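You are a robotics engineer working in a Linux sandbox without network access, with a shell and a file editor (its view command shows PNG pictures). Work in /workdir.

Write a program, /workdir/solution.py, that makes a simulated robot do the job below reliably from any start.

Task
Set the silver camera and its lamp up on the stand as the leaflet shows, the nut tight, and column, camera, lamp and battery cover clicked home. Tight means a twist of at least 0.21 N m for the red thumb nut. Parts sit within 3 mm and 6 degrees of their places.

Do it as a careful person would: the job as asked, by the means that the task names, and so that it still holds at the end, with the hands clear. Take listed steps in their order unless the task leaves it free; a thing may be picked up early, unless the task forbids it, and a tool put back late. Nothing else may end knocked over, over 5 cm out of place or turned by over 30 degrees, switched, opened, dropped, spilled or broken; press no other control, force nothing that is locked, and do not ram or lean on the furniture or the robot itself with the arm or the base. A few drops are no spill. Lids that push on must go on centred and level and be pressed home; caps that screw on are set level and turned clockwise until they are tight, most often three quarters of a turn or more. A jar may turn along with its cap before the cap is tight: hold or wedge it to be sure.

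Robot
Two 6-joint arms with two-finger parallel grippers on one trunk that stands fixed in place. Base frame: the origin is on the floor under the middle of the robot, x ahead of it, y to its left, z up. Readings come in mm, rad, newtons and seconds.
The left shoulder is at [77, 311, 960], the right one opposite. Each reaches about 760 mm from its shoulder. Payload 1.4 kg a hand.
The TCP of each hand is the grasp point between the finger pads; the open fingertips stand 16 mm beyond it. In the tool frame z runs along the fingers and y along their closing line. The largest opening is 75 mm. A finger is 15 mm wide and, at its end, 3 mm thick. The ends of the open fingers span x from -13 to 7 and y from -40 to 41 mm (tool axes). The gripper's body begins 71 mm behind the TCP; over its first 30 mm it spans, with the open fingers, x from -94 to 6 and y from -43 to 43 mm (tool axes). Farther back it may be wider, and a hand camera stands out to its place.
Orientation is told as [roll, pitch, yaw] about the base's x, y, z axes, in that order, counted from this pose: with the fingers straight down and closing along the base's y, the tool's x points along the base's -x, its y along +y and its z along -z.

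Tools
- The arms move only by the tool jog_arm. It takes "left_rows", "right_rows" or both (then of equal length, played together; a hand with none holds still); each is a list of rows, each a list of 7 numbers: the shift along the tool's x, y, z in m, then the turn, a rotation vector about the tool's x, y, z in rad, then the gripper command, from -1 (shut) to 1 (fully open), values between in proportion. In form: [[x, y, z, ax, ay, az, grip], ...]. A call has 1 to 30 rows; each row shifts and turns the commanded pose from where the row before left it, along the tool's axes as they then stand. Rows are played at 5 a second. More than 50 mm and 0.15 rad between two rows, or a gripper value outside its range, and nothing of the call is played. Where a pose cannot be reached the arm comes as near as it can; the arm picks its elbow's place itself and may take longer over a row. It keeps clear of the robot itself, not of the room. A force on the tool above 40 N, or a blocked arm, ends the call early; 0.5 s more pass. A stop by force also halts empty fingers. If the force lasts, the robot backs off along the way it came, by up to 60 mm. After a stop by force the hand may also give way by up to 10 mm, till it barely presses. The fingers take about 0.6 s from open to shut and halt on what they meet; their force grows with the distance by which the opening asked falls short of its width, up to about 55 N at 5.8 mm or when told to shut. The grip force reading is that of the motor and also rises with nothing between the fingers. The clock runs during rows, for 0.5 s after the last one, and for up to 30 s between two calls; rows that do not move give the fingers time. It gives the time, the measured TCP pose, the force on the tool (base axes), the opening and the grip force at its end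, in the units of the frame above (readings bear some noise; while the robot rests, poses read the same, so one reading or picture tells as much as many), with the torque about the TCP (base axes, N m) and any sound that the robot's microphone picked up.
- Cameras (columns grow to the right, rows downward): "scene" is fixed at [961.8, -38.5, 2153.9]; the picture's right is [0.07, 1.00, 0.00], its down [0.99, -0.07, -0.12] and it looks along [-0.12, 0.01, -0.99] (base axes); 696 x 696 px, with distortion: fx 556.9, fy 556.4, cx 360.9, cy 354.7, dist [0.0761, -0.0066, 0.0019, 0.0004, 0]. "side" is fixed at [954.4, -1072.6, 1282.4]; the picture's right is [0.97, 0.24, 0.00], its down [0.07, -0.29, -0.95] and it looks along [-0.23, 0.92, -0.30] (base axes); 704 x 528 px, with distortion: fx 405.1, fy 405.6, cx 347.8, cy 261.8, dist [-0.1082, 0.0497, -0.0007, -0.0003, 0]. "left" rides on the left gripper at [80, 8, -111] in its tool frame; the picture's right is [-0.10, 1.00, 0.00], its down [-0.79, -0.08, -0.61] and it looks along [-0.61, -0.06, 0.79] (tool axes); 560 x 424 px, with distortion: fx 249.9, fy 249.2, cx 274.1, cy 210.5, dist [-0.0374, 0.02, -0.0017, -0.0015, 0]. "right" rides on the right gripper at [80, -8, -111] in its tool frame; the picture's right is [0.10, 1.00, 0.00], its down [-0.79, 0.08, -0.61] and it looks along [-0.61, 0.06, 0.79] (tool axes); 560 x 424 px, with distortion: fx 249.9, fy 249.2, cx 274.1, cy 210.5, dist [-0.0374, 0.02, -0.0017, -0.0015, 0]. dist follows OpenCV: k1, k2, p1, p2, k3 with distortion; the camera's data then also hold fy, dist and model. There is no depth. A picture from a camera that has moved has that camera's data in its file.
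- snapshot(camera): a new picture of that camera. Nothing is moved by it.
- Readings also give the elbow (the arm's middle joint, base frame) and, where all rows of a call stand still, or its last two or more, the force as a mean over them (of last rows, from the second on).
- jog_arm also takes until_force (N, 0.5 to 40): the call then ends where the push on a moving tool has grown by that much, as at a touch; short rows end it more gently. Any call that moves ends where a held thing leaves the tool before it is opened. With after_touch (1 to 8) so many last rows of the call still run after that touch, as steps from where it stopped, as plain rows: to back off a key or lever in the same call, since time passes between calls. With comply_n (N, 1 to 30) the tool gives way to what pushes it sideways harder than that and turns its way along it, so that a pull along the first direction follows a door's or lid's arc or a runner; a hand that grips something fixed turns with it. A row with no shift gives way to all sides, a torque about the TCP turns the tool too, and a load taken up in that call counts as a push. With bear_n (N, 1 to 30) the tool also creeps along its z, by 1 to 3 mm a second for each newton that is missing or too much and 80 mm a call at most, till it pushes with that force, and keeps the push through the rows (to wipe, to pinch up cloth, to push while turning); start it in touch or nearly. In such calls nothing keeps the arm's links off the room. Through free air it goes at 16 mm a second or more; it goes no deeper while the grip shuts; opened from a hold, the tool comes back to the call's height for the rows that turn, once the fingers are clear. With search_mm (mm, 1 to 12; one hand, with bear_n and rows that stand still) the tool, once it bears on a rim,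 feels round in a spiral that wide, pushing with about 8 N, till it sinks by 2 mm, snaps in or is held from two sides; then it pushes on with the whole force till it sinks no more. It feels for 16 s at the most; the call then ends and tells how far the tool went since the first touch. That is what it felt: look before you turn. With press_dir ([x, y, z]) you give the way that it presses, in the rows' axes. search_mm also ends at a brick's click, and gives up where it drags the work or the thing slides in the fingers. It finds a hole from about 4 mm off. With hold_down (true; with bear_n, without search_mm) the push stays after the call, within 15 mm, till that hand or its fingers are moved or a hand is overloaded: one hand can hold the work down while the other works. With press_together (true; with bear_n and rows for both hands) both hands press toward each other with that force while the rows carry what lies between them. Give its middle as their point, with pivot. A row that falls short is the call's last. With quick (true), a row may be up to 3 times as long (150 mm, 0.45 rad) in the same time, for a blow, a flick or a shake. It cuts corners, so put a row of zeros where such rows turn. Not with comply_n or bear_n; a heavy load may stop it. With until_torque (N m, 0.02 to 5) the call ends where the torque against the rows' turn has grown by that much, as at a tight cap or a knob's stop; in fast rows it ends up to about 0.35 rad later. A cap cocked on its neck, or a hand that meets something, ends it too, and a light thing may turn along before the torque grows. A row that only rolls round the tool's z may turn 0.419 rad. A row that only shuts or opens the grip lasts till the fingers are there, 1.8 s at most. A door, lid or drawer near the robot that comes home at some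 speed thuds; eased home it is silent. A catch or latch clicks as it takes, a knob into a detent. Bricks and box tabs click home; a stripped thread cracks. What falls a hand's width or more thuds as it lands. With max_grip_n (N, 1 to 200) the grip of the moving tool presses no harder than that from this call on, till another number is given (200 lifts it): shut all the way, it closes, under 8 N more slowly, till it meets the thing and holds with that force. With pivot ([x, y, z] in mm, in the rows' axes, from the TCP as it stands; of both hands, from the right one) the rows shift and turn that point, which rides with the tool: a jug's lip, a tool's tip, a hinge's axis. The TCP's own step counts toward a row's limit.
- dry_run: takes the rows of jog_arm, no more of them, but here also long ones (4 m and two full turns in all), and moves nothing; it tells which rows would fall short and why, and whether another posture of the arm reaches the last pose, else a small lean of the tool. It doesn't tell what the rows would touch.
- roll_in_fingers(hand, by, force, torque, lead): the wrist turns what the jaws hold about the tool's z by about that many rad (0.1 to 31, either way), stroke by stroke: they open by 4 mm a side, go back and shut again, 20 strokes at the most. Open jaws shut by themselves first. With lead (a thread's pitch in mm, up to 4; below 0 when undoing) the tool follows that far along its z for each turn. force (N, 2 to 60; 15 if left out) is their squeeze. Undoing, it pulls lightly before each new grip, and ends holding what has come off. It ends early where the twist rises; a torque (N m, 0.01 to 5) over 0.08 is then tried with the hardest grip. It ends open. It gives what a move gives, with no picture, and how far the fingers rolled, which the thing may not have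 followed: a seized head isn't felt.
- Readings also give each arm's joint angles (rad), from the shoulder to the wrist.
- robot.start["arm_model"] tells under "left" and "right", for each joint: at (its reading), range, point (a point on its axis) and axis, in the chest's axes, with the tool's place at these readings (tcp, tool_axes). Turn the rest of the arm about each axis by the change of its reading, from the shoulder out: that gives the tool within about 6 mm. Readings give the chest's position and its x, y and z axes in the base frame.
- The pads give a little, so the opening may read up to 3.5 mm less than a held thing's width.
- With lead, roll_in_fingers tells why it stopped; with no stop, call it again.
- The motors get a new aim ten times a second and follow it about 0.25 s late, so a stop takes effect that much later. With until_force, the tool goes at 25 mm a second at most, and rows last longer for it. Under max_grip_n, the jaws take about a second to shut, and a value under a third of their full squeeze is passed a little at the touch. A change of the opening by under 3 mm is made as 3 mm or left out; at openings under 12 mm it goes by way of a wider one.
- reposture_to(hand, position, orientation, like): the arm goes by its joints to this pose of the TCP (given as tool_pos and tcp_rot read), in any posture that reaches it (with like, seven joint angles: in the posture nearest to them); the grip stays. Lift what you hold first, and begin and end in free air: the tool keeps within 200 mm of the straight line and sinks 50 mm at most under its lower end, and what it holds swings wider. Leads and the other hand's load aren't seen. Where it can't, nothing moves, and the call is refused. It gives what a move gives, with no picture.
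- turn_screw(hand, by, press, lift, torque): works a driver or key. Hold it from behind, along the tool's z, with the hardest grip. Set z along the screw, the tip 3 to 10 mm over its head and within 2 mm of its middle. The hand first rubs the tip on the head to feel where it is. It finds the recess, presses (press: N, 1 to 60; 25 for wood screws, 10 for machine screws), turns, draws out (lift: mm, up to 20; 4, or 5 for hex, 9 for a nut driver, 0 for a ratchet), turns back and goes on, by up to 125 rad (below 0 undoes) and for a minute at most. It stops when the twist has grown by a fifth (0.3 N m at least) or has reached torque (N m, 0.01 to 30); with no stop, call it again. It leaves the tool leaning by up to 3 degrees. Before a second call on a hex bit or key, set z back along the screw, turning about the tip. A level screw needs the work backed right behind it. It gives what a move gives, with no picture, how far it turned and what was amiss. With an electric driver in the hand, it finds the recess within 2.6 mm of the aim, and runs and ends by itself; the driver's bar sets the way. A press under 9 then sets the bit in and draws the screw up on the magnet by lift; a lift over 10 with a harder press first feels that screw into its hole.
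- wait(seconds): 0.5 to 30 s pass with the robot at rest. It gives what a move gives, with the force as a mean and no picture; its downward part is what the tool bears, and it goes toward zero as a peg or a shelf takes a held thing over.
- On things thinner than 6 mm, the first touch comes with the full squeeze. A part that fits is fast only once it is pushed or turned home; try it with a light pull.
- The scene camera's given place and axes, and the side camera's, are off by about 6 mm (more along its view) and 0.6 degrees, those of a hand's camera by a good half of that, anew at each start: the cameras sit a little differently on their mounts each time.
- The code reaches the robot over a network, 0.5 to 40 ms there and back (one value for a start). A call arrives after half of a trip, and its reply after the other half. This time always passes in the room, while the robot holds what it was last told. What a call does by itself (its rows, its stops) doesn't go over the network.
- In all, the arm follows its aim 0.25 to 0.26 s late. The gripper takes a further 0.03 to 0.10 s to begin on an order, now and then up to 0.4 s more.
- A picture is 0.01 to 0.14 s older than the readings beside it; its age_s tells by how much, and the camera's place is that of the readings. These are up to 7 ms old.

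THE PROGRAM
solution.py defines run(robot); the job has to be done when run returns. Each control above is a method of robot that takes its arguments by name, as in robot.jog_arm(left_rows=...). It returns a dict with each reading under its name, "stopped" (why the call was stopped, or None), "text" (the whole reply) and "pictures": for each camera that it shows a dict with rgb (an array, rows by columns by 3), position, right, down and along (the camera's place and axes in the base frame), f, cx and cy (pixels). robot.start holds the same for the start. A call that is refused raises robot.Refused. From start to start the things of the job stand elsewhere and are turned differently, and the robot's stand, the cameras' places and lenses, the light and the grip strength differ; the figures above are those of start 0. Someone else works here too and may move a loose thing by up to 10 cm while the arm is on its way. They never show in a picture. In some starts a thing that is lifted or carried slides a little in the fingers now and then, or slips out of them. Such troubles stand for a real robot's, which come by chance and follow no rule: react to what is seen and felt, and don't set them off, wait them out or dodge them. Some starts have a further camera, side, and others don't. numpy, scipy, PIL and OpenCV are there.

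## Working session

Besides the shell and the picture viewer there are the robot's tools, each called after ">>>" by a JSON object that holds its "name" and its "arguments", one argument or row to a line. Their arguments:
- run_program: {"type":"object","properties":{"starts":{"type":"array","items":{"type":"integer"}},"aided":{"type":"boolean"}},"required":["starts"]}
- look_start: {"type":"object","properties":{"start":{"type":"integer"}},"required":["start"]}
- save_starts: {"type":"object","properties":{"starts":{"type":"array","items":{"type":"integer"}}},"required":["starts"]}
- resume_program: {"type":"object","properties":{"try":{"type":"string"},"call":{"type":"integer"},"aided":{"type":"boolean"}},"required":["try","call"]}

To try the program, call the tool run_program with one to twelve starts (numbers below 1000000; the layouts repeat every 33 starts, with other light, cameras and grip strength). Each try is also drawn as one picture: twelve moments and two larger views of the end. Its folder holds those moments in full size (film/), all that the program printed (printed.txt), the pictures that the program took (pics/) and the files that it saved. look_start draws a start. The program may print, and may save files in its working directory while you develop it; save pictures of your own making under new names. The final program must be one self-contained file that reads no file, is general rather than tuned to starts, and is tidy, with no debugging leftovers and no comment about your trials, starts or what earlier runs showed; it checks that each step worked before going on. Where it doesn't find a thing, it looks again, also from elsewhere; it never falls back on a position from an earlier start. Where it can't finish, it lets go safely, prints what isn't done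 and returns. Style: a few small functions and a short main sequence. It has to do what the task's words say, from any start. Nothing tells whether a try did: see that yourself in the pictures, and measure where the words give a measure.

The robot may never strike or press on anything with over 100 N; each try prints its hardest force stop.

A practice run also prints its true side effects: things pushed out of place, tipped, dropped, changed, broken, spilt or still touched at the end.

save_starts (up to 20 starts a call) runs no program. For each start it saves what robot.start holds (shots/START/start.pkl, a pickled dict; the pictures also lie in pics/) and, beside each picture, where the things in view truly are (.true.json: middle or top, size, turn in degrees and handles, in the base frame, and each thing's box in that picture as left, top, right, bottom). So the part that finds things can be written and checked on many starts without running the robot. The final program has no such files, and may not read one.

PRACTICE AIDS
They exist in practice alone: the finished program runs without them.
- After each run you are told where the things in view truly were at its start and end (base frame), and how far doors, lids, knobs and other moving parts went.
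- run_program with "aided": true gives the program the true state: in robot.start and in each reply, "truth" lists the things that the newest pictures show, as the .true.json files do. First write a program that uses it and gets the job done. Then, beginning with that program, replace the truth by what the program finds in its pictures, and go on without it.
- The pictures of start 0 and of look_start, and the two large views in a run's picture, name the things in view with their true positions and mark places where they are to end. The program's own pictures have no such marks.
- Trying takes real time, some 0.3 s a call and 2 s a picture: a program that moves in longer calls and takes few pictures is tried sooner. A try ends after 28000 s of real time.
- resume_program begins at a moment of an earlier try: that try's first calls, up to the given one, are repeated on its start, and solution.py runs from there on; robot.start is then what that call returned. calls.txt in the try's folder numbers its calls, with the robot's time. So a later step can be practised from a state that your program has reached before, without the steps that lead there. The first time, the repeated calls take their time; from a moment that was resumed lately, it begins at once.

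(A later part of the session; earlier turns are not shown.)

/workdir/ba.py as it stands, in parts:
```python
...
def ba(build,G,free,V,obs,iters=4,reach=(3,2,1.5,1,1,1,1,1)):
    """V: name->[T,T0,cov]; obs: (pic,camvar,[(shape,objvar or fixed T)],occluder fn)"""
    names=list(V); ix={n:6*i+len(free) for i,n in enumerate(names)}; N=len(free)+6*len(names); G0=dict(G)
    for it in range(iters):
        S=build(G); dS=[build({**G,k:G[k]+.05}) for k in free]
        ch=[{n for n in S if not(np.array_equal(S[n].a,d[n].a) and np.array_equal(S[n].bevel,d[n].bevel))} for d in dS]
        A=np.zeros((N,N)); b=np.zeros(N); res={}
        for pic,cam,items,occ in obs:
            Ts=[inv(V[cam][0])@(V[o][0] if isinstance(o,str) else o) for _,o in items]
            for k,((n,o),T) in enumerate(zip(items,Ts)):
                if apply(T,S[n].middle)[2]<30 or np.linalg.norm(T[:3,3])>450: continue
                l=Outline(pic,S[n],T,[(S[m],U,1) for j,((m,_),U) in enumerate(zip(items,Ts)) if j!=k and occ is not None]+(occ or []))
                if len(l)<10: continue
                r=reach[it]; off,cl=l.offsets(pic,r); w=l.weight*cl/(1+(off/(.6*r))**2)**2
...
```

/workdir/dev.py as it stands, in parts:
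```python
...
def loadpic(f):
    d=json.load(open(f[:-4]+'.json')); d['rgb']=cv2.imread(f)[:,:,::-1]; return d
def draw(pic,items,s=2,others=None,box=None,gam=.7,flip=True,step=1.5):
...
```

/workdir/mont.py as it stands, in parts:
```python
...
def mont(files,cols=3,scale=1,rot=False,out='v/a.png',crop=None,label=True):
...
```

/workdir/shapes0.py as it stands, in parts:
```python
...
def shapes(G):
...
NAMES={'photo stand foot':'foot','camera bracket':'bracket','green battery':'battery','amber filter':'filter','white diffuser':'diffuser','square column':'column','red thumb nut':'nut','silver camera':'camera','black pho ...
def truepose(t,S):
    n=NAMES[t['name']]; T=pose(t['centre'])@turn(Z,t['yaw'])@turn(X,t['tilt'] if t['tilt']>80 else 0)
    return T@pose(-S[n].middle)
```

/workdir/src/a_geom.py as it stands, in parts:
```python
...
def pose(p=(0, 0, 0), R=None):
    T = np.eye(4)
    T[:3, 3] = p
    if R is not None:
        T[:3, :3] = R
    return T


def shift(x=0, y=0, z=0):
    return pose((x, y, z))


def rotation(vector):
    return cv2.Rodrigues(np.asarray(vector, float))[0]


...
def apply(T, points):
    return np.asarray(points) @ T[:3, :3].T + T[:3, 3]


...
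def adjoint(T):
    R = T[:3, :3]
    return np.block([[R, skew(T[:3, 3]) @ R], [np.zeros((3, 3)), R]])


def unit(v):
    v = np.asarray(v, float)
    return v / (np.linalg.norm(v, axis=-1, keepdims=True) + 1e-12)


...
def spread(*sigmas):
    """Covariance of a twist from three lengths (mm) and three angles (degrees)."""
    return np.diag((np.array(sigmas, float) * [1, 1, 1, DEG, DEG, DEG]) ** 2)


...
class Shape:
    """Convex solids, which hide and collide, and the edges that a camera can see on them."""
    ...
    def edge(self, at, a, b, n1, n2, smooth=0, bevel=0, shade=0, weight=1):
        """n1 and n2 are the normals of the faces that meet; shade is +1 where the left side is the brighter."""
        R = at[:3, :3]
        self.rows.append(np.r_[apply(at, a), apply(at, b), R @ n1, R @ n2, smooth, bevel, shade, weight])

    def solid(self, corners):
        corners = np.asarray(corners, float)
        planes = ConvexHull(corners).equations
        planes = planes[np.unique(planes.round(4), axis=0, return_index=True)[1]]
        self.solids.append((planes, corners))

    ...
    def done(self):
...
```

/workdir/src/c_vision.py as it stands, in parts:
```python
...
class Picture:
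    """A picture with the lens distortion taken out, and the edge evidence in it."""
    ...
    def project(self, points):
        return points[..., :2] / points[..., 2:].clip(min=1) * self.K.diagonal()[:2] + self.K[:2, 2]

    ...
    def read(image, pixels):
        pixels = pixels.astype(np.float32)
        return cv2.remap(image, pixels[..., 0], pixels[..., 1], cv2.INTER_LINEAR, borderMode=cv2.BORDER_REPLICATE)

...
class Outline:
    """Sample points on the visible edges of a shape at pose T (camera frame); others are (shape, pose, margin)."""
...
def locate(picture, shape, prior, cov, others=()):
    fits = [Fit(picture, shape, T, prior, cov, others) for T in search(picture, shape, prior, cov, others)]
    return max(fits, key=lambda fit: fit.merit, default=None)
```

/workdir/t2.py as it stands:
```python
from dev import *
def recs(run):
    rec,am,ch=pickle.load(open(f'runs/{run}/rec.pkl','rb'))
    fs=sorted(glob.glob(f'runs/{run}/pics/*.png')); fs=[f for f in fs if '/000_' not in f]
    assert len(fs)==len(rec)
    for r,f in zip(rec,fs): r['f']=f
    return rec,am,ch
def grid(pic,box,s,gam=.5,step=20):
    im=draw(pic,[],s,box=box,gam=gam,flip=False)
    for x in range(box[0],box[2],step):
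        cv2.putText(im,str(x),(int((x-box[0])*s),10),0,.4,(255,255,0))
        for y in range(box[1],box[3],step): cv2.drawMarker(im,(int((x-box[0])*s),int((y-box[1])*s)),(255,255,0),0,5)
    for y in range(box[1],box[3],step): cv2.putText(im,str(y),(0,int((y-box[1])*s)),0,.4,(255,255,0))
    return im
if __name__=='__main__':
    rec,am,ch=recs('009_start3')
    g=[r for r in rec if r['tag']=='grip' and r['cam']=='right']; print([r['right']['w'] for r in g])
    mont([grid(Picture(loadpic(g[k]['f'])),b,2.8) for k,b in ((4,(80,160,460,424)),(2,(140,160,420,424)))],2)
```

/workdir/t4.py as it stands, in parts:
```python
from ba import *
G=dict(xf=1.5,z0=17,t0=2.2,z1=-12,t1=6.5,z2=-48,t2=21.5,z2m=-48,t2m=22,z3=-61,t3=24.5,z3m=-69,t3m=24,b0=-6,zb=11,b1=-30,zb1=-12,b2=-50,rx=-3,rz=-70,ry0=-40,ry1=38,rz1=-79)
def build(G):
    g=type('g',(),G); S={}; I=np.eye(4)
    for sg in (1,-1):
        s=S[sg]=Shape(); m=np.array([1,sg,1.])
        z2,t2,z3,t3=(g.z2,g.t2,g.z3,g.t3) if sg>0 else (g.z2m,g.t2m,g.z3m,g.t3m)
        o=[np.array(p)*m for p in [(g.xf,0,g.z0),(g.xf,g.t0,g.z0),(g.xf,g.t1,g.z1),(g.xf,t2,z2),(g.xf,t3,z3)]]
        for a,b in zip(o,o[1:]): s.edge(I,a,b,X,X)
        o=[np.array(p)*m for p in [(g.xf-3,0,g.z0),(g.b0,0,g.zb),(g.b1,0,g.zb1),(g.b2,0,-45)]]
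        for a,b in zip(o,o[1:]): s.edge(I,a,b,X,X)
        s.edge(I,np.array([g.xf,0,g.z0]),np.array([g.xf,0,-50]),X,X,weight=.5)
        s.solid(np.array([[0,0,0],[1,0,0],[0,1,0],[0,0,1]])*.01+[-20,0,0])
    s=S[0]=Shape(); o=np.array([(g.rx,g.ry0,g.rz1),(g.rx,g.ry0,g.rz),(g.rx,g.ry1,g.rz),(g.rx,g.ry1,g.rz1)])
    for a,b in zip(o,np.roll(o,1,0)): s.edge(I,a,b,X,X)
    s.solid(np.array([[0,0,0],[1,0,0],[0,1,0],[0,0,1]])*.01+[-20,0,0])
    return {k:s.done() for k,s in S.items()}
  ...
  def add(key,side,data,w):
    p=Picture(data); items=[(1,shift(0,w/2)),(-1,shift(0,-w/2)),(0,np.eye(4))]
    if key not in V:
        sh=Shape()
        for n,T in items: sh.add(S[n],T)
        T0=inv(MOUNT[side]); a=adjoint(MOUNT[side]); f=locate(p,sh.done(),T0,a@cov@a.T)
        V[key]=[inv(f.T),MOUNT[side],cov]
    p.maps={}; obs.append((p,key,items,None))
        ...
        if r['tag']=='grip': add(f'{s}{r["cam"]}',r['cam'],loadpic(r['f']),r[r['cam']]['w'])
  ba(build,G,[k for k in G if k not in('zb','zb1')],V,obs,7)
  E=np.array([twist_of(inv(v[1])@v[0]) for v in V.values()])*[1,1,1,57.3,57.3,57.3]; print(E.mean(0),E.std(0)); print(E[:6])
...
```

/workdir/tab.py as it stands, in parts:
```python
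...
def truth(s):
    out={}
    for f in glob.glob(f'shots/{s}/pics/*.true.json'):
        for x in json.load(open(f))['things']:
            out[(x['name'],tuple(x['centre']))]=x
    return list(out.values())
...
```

View /workdir/v/a.png

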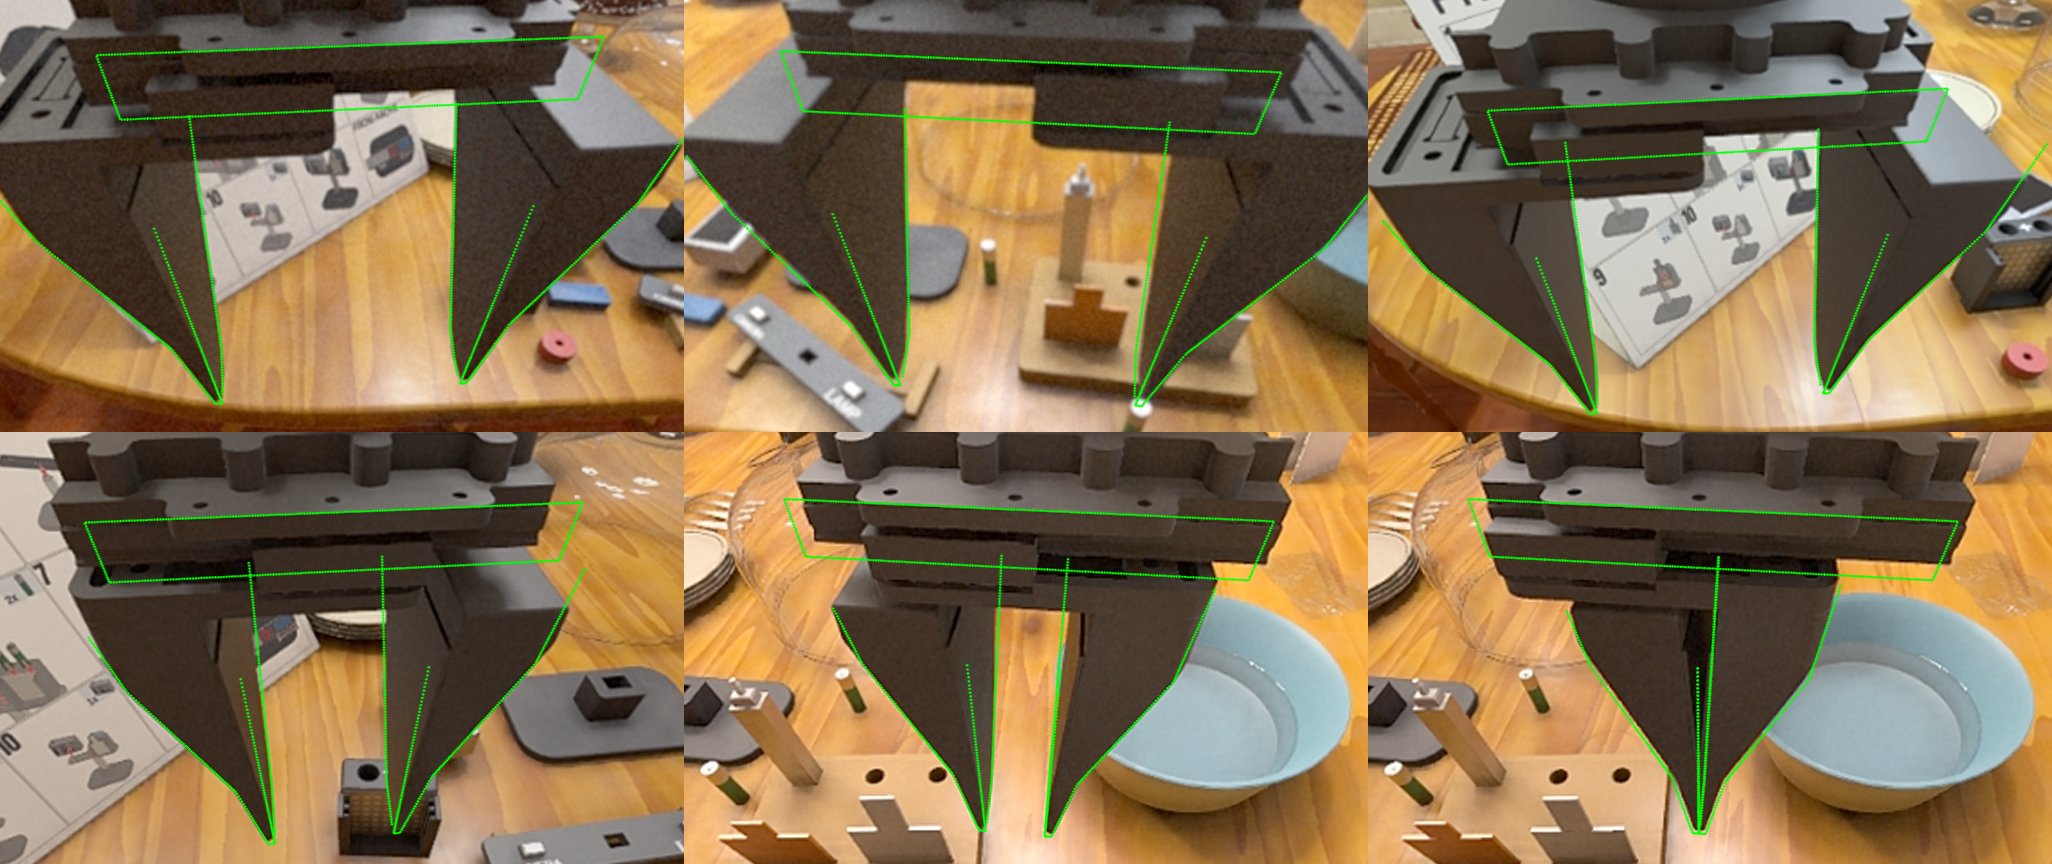

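```bash
cd /workdir; sed -i 's/np.array_equal(S\[n\].a,d\[n\].a) and/np.array_equal(S[n].a,d[n].a) and np.array_equal(S[n].b,d[n].b) and/' ba.py
sed -i 's/xf=1.5,z0=17,t0=2.2,z1=-12,t1=6.5/xf=5.4,z0=17,t0=2.1,z1=-12,t1=7.2/; s/b0=-6,zb=11,b1=-30/b0=-11.4,zb=11,b1=-27/; s/z3=-61,t3=24.5,z3m=-69,t3m=24/z3=-58,t3=24,z3m=-64,t3m=24/; s/,(0,np.eye(4))\]/]/; s/(g.b2,0,-45)/(g.b2,0,-35)/; s/b2=-50/b2=-43/' t4.py; sed -i "s/not in('zb','zb1')/not in('zb','zb1','z3','z3m') and k[0]!='r'/" t4.py; python3 t4.py | head -3
```

```text
{1: (0.23, 0.52), -1: (0.22, 0.53)}
xf=6.60(0.36) z0=16.52(0.44) t0=2.02(0.09) z1=-12.66(0.34) t1=7.25(0.08) z2=-48.52(0.40) t2=22.32(0.13) z2m=-50.34(0.31) t2m=22.88(0.08) t3=23.92(0.14) t3m=23.00(0.09) b0=-9.42(0.44) b1=-25.53(0.40) b2=-40.57(0.42)
[ 0.49  0.27 -0.03 -0.02  0.04  0.05] [1.92 1.59 3.77 0.12 0.16 0.18]
```

```bash
cd /workdir; cat > src/b_hand.py <<'E'
def box_corners(x0, x1, y0, y1, z0, z1):
    return np.array(list(itertools.product((x0, x1), (y0, y1), (z0, z1))), float)


def finger_shape(side):
    """One finger in the tool frame, its pad in the plane y = 0."""
    shape, mirror = Shape(), np.array([1, side, 1.])
    sections = [(16.5, 2, -6), (11, 3, -9.4), (-12.7, 7.3, -26), (-35, 16.5, -41), (-49, 22.5, -60), (-58, 23.5, -90)]
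    rings = [box_corners(back, 6.6, 0, thick, z, z) * mirror for z, thick, back in sections]
    for a, b in zip(rings, rings[1:]):
        shape.solid(np.r_[a, b])
    shape.solid(box_corners(-94, 6.6, 0, 24, -70, -56) * mirror)
    shape.solid(box_corners(*((-94, -60) if side > 0 else (-30, 6.6)), -38, 0, -70, -59) * mirror)
    outer = [(6.6, 0, 16.5), (6.6, 2, 16.5), (6.6, 7.3, -12.7)] + (
        [(6.6, 22.3, -48.5), (6.6, 23.9, -58)] if side > 0 else [(6.6, 22.9, -50.3), (6.6, 23, -64)])
    inner = [(3.6, 0, 16.5), (-9.4, 0, 11), (-25.5, 0, -12), (-40.6, 0, -35)]
    for line in (np.array(outer) * mirror, np.array(inner) * mirror):
        for a, b in zip(line, line[1:]):
            shape.edge(np.eye(4), a, b, X, X)
    return shape.done()


def palm_shape():
    shape = Shape()
    shape.solid(box_corners(-94, 4, -43, 43, -95, -70))
    shape.solid(box_corners(-76, -12, -32, 32, -205, -95))
    return shape.done()


FINGERS = {side: finger_shape(side) for side in (1, -1)}
PALM = palm_shape()
MOUNT = {'left': pose([80.3, 8, -110.8], rotation([-.4955, -.5475, 1.601])),
         'right': pose([80.3, -8.3, -111.3], rotation([-.5323, -.4838, 1.4147]))}
MOUNT_SPREAD = spread(2.5, 2.5, 4, .25, .25, .25)


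def gripper(T, opening):
    """The pieces of a hand whose tool frame is T."""
    return [(FINGERS[side], T @ shift(y=side * opening / 2)) for side in (1, -1)] + [(PALM, T)]
E
cat > t5.py <<'E'
from ba import *; exec(open('shapes0.py').read()); from tab import truth
def mountfit(p,side,w):
    sh=Shape()
    for s,T in gripper(np.eye(4),w)[:2]: sh.add(s,T)
    sh.done(); sh.solids=[]; a=adjoint(MOUNT[side]); f=locate(p,sh,inv(MOUNT[side]),a@MOUNT_SPREAD@a.T); return inv(f.T)
def setup(runs):
  S=shapes(G); V={}; obs=[]; meta=[]
  for run,s in runs:
    items=[]
    for i,t in enumerate(truth(s)):
        if t['name'] in NAMES:
            n=NAMES[t['name']]; T=truepose(t,S); k=f'{s}{n}{i}'
            tl=3 if n in('filter','diffuser') else 1 if n in ('column','camera') else .1
            a=adjoint(inv(T)@pose(t['centre'])); V[k]=[T,T,a@spread(.35,.35,.2,tl,tl,.4)@a.T]; items.append((n,k))
    M={side:mountfit(Picture(pickle.load(open(f'shots/{s}/start.pkl','rb'))['pictures'][side]),side,75) for side in MOUNT}
    sh=Shape()
    for n,k in items: sh.add(S[n],V[k][0])
    sh.done()
    rec,am,ch=recs(run)
    for r in rec:
        if r['tag'] in('hand',) or r['tag']=='grip' and r[r['cam']]['w']<70: continue
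        side=r['cam']; p=Picture(loadpic(r['f'])); occ=[(a,b,2) for a,b in gripper(inv(M[side]),r[side]['w'])]
        C=p.told@inv(MOUNT[side])@M[side]; a=adjoint(C@shift(0,80,-50)); cov=a@spread(4,4,4,2,2,2)@a.T
        C0=C
        for sc in (1,.1):
            f=locate(p,sh,inv(C),cov*sc,occ); C=inv(f.T)
        print(r['f'][-20:],round(f.quality,2),end='; ')
        p.maps={}; V[r['f']]=[C,C0,spread(20,20,20,10,10,10)]; obs.append((p,r['f'],items,occ)); meta.append((s,side,r,M[side],am,ch))
  return V,obs,meta
if __name__=='__main__':
  V,obs,meta=setup([(f'009_start{s}',s) for s in (1,3,5)])
  pickle.dump((V,[o[1:] for o in obs],meta),open('ba0.pkl','wb'))
E
time python3 t5.py | tr ';' '\n' | awk '{print $2}' | tr '\n' ' '
```

```text
0.46 0.44 0.5 0.51 0.56 0.48 0.57 0.44 0.54 0.53 0.44 0.5 0.53 0.53 0.52 0.49 0.47 0.55 0.5 0.56 0.63 0.56 0.55 0.52 0.59 0.52 0.53 0.56 0.52 0.6 0.57 0.53 0.54 0.53 0.51 0.55 0.53 0.6 0.56 0.57 0.56 0.53 0.6 0.59 0.52 0.59 0.47 0.43 0.5 0.46 0.53 0.49 0.49 0.54 0.5 0.52 0.51 0.5 0.47 0.5 0.46 0.46 0.53 0.57 0.52 0.47 0.63 0.57 0.54 0.51 0.53 0.46 0.49 0.45 0.44 0.51 0.47 0.45 0.43 0.38 0.47 0.54 0.48 0.48 0.42 0.49 0.47 0.49 0.49 0.45 0.47 0.48 0.51 0.49 0.48 0.49 0.54 0.54 0.54 0.44 0.51 0.56 0.55 0.71 0.5 0.55 0.55 0.54 0.6 0.58 0.57 0.55 0.54 0.58 0.52 0.51 0.62 0.52 0.48 0.54 0.5 0.59 0.58 0.56 0.52 0.53 0.5 0.57 0.54 0.53 0.5 0.53 0.51 0.53 0.5 0.52 0.55 0.61  
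real	1m57.687s
user	2m45.084s
sys	0m8.781s
```

```bash
cd /workdir; cat > t6.py <<'E'
from t5 import *
V,o,meta=pickle.load(open('ba0.pkl','rb'))
class LazyPic(Picture):
    def __init__(s,f):
        Picture.__init__(s,loadpic(f)); s.rgb=s.rgb.astype(np.uint8)
obs=[(LazyPic(x[0]),)+x for x in o]
def show(S,names,n=4,size=330):
    ims=[]
    for name in names:
        c=[]
        for p,cam,items,occ in obs:
            for m,k in items:
                if m==name:
                    T=inv(V[cam][0])@V[k][0]; mid=apply(T,S[m].middle)
                    if mid[2]<50 or np.linalg.norm(mid)>260: continue
                    l=Outline(p,S[m],T,occ)
                    if len(l)>10: c.append((len(l)*np.random.uniform(.5,1),p,cam,items,occ,l))
        c.sort(key=lambda x:-x[0])
        for _,p,cam,items,occ,l in (c*n)[:n]:
            lo,hi=l.pixels.min(0),l.pixels.max(0); m=(lo+hi)/2; h=(hi-lo).max()/2+8
            ims.append(draw(p,[(S[a],inv(V[cam][0])@V[k][0]) for a,k in items],size/2/h,occ,(*(m-h),*(m+h)),gam=.6,step=2))
    mont(ims,6)
if __name__=='__main__':
    ba(shapes,G,list(G),V,obs,6,reach=(3,2.5,2,1.5,1,1))
    pickle.dump((V,o,meta),open('ba1.pkl','wb')); pickle.dump(G,open('G1.pkl','wb'))
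    show(shapes(G),['foot','column','bracket','lamp','camera','cover','filter','holder'],3)
E
export OPENBLAS_NUM_THREADS=1; time python3 t6.py
```

```text
{'foot': (0.23, 0.62), 'bracket': (0.21, 0.54), 'nut': (0.25, 0.47), 'camera': (0.26, 0.52), 'lamp': (0.27, 0.44), 'cover': (0.21, 0.58), 'battery': (0.34, 0.43), 'filter': (0.25, 0.45), 'diffuser': (0.29, 0.44), 'holder': (0.18, 0.63), 'column': (0.23, 0.47)}
f_t=12.54(0.04) f_r=29.50(0.08) f_b=3.29(0.08) f_bw=43.56(0.08) f_bd=35.59(0.08) f_br=4.60(0.13) f_sw=22.08(0.08) f_sd=16.11(0.07) c_h=109.76(0.09) c_tw=15.97(0.08) c_td=11.45(0.10) c_th=7.23(0.09) c_sd=5.39(0.07) b_t=8.98(0.06) b_r=6.05(0.11) b_b=1.46(0.05) b_sx=66.12(0.11) b_sw=16.33(0.26) b_sd=8.00(0.15) b_hw=16.10(0.07) b_hd=11.22(0.05) b_sy=-0.09(0.04) b_sb=0.84(0.26) n_h=6.96(0.08) n_b=-0.35(0.10) l_w=69.07(0.06) l_d=28.18(0.06) l_b=3.51(0.08) l_hx=15.03(0.03) l_hd=16.31(0.05) l_rh=61.92(0.06) l_rt=3.57(0.05) l_ry=-12.81(0.09) l_p=9.00(2.24) l_f=4.52(0.16) l_hy=-0.71(0.05) k_h=57.41(0.06) k_d=30.64(0.06) k_b=4.41(0.09) k_sx=10.01(0.05) k_sz=28.61(0.05) k_sw=62.06(0.08) k_sh=43.85(0.05) k_lx=9.66(0.09) k_ld=38.33(0.11) k_lz=29.20(0.11) k_pw=16.71(0.41) k_pd=9.95(0.32) k_px=0.07(0.22) v_b=1.52(0.09) a_h=63.68(0.12) a_w=20.91(0.15) d_h=63.92(0.15) d_w=20.87(0.11) h_r=8.20(0.15) h_b=1.26(0.08) h_hx=0.12(0.06) h_hx2=55.09(0.07) h_hy=45.11(0.05) h_hd=15.64(0.06)
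real	0m39.849s
user	0m39.324s
sys	0m1.028s
```

View /workdir/v/a.png

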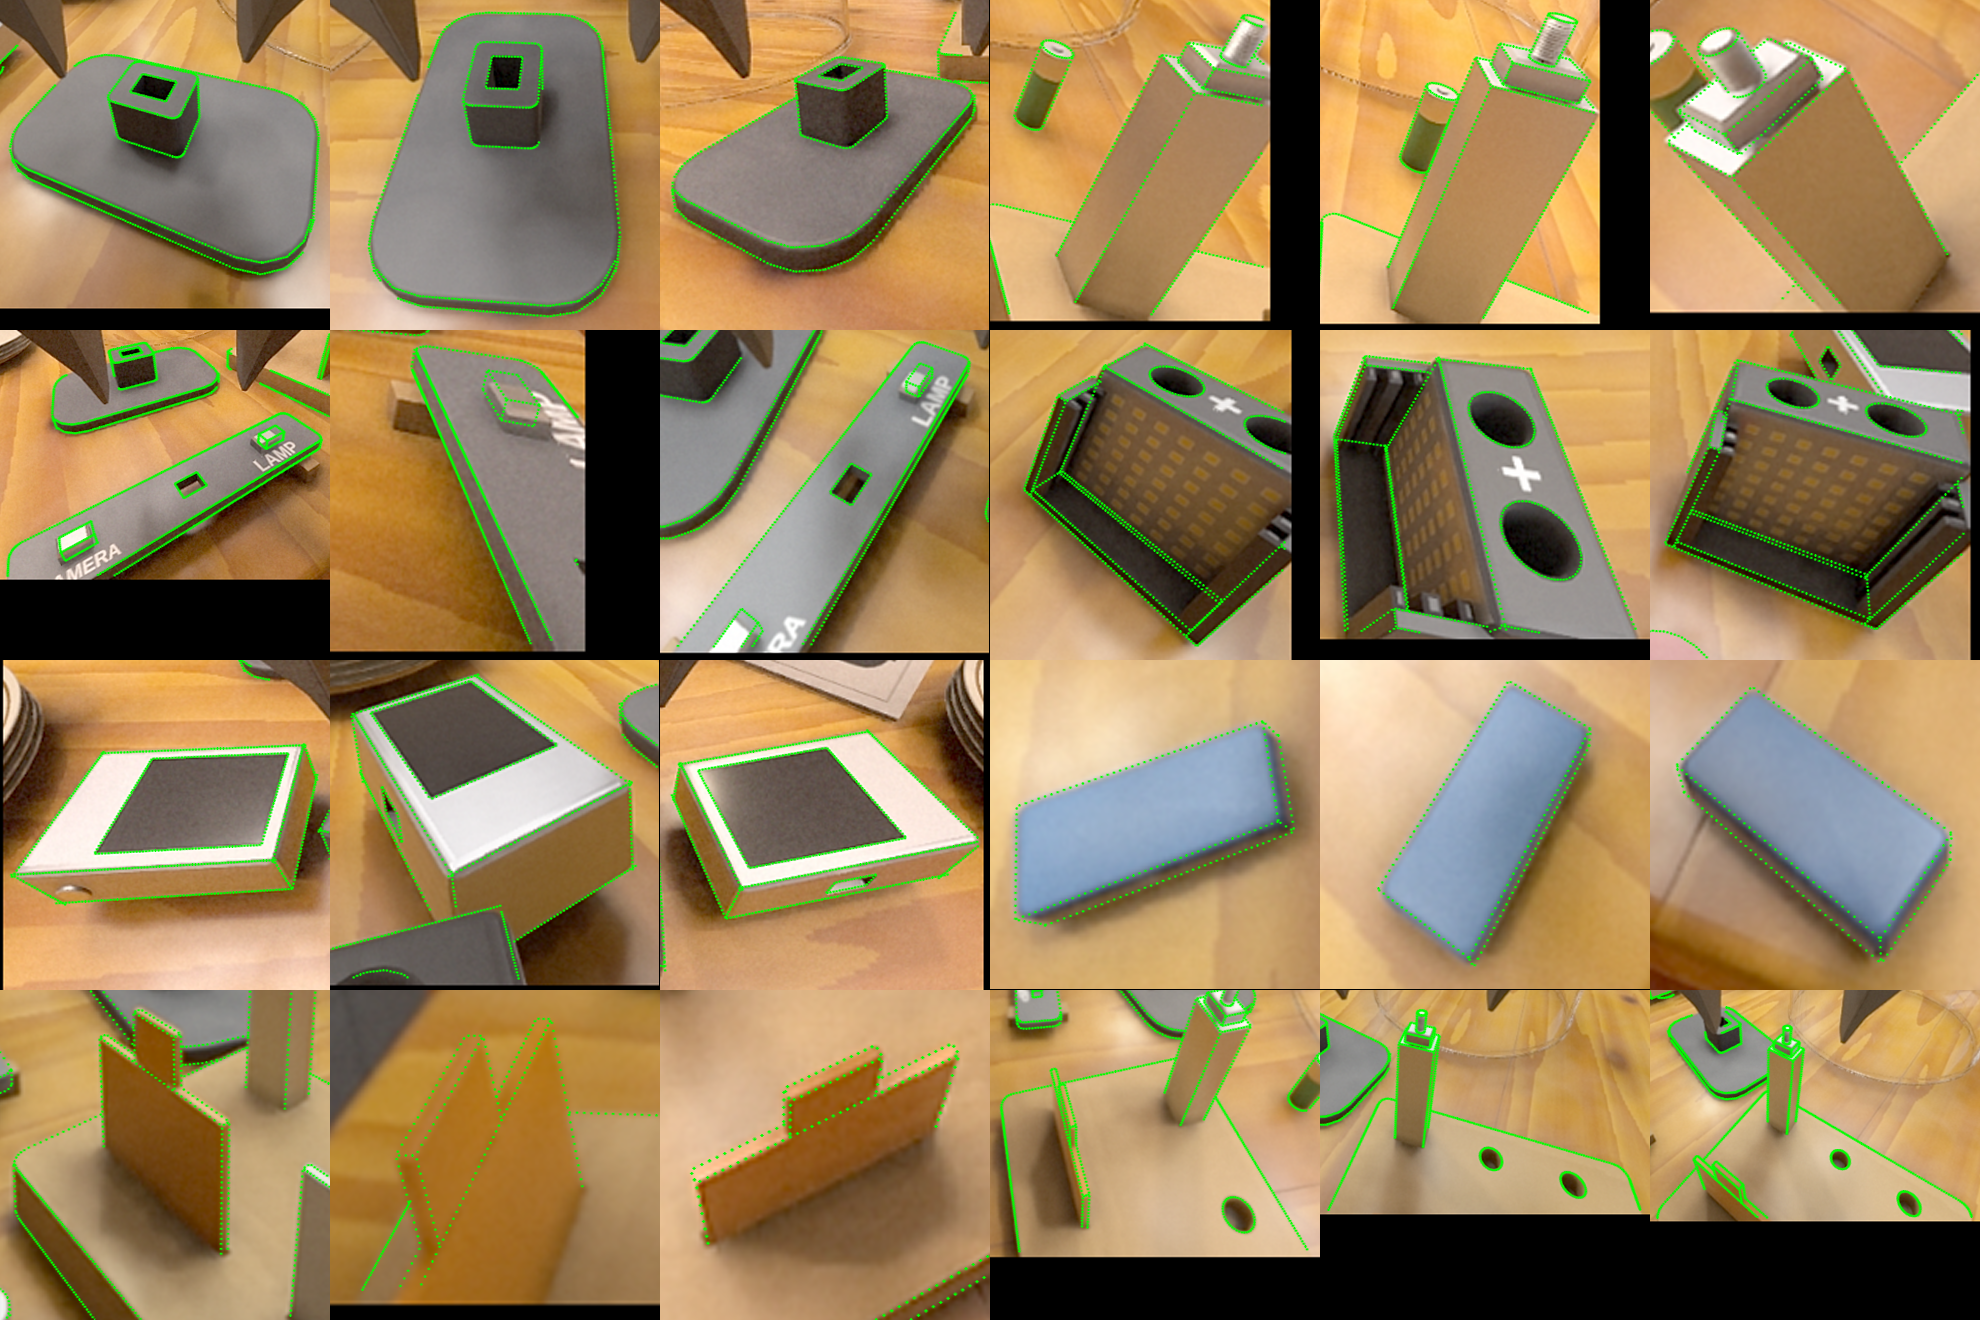

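```bash
cd /workdir; cat > t7.py <<'E'
from t5 import *
V,o,meta=pickle.load(open('ba1.pkl','rb')); G=pickle.load(open('G1.pkl','rb')); S=shapes(G)
def ortho(name,at,z,box,s,gam=.6,nmax=8,step=5,mincos=.5):
    xs=np.arange(box[0],box[2],1/s); ys=np.arange(box[3],box[1],-1/s); P=np.stack(np.broadcast_arrays(xs[None],ys[:,None],z),-1); c=[]
    for cam,items,occ in o:
        for m,k in items:
            if m==name:
                T=inv(V[cam][0])@V[k][0]@at; mid=apply(T,P[len(ys)//2,len(xs)//2]); cs=-unit(mid)@T[:3,2]
                if mid[2]>50 and cs>mincos and abs(mid[0]/mid[2])<.9 and -.75<mid[1]/mid[2]<-.1: c.append((np.linalg.norm(mid)/cs**2,cam,T))
    c.sort(key=lambda x:x[0]); ims=[]
    for _,cam,T in c[:nmax]:
        p=Picture(loadpic(cam)); ims.append(p.read(p.rgb,p.project(apply(T,P))))
    im=(255*(np.median(ims,0)[:,:,::-1]/255)**gam).astype(np.uint8)
    for x in range(int(np.ceil(box[0]/step)*step),int(box[2]),step):
        cv2.putText(im,str(x),(int((x-box[0])*s)-5,10),0,.35,(255,255,0))
        for y in range(int(np.ceil(box[1]/step)*step),int(box[3]),step): cv2.circle(im,(int((x-box[0])*s),int((box[3]-y)*s)),1,(255,255,0),-1)
    for y in range(int(np.ceil(box[1]/step)*step),int(box[3]),step): cv2.putText(im,str(y),(0,int((box[3]-y)*s)+3),0,.35,(255,255,0))
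    return im
if __name__=='__main__':
  I=np.eye(4)
  mont([ortho('bracket',I,9,(-102,-22,-32,22),7,1),ortho('bracket',I,9,(32,-22,102,22),7,1),ortho('bracket',I,17,(-90,-22,-40,22),7,1),ortho('bracket',I,17,(40,-22,90,22),7,1),
  ortho('lamp',I,70,(-40,-38,40,18),6.2),ortho('lamp',I,60,(15,-38,42,-8),13,.45,3),ortho('lamp',I,60,(-42,-38,-15,-8),13,.45,3),ortho('lamp',FRONT,14,(-40,-5,40,75),5,.5),
  ortho('camera',FRONT,15,(-52,-5,52,65),4.8,1,3),ortho('camera',UNDER,0,(-52,-20,52,34),4.8,1,3,mincos=.3),ortho('lamp',UNDER,0,(-42,-20,42,38),6,.5,3,mincos=.3),ortho('camera',I,58,(-52,-34,52,20),4.8,1,3)],4)
E
python3 t7.py
```

```text
(no output)
```

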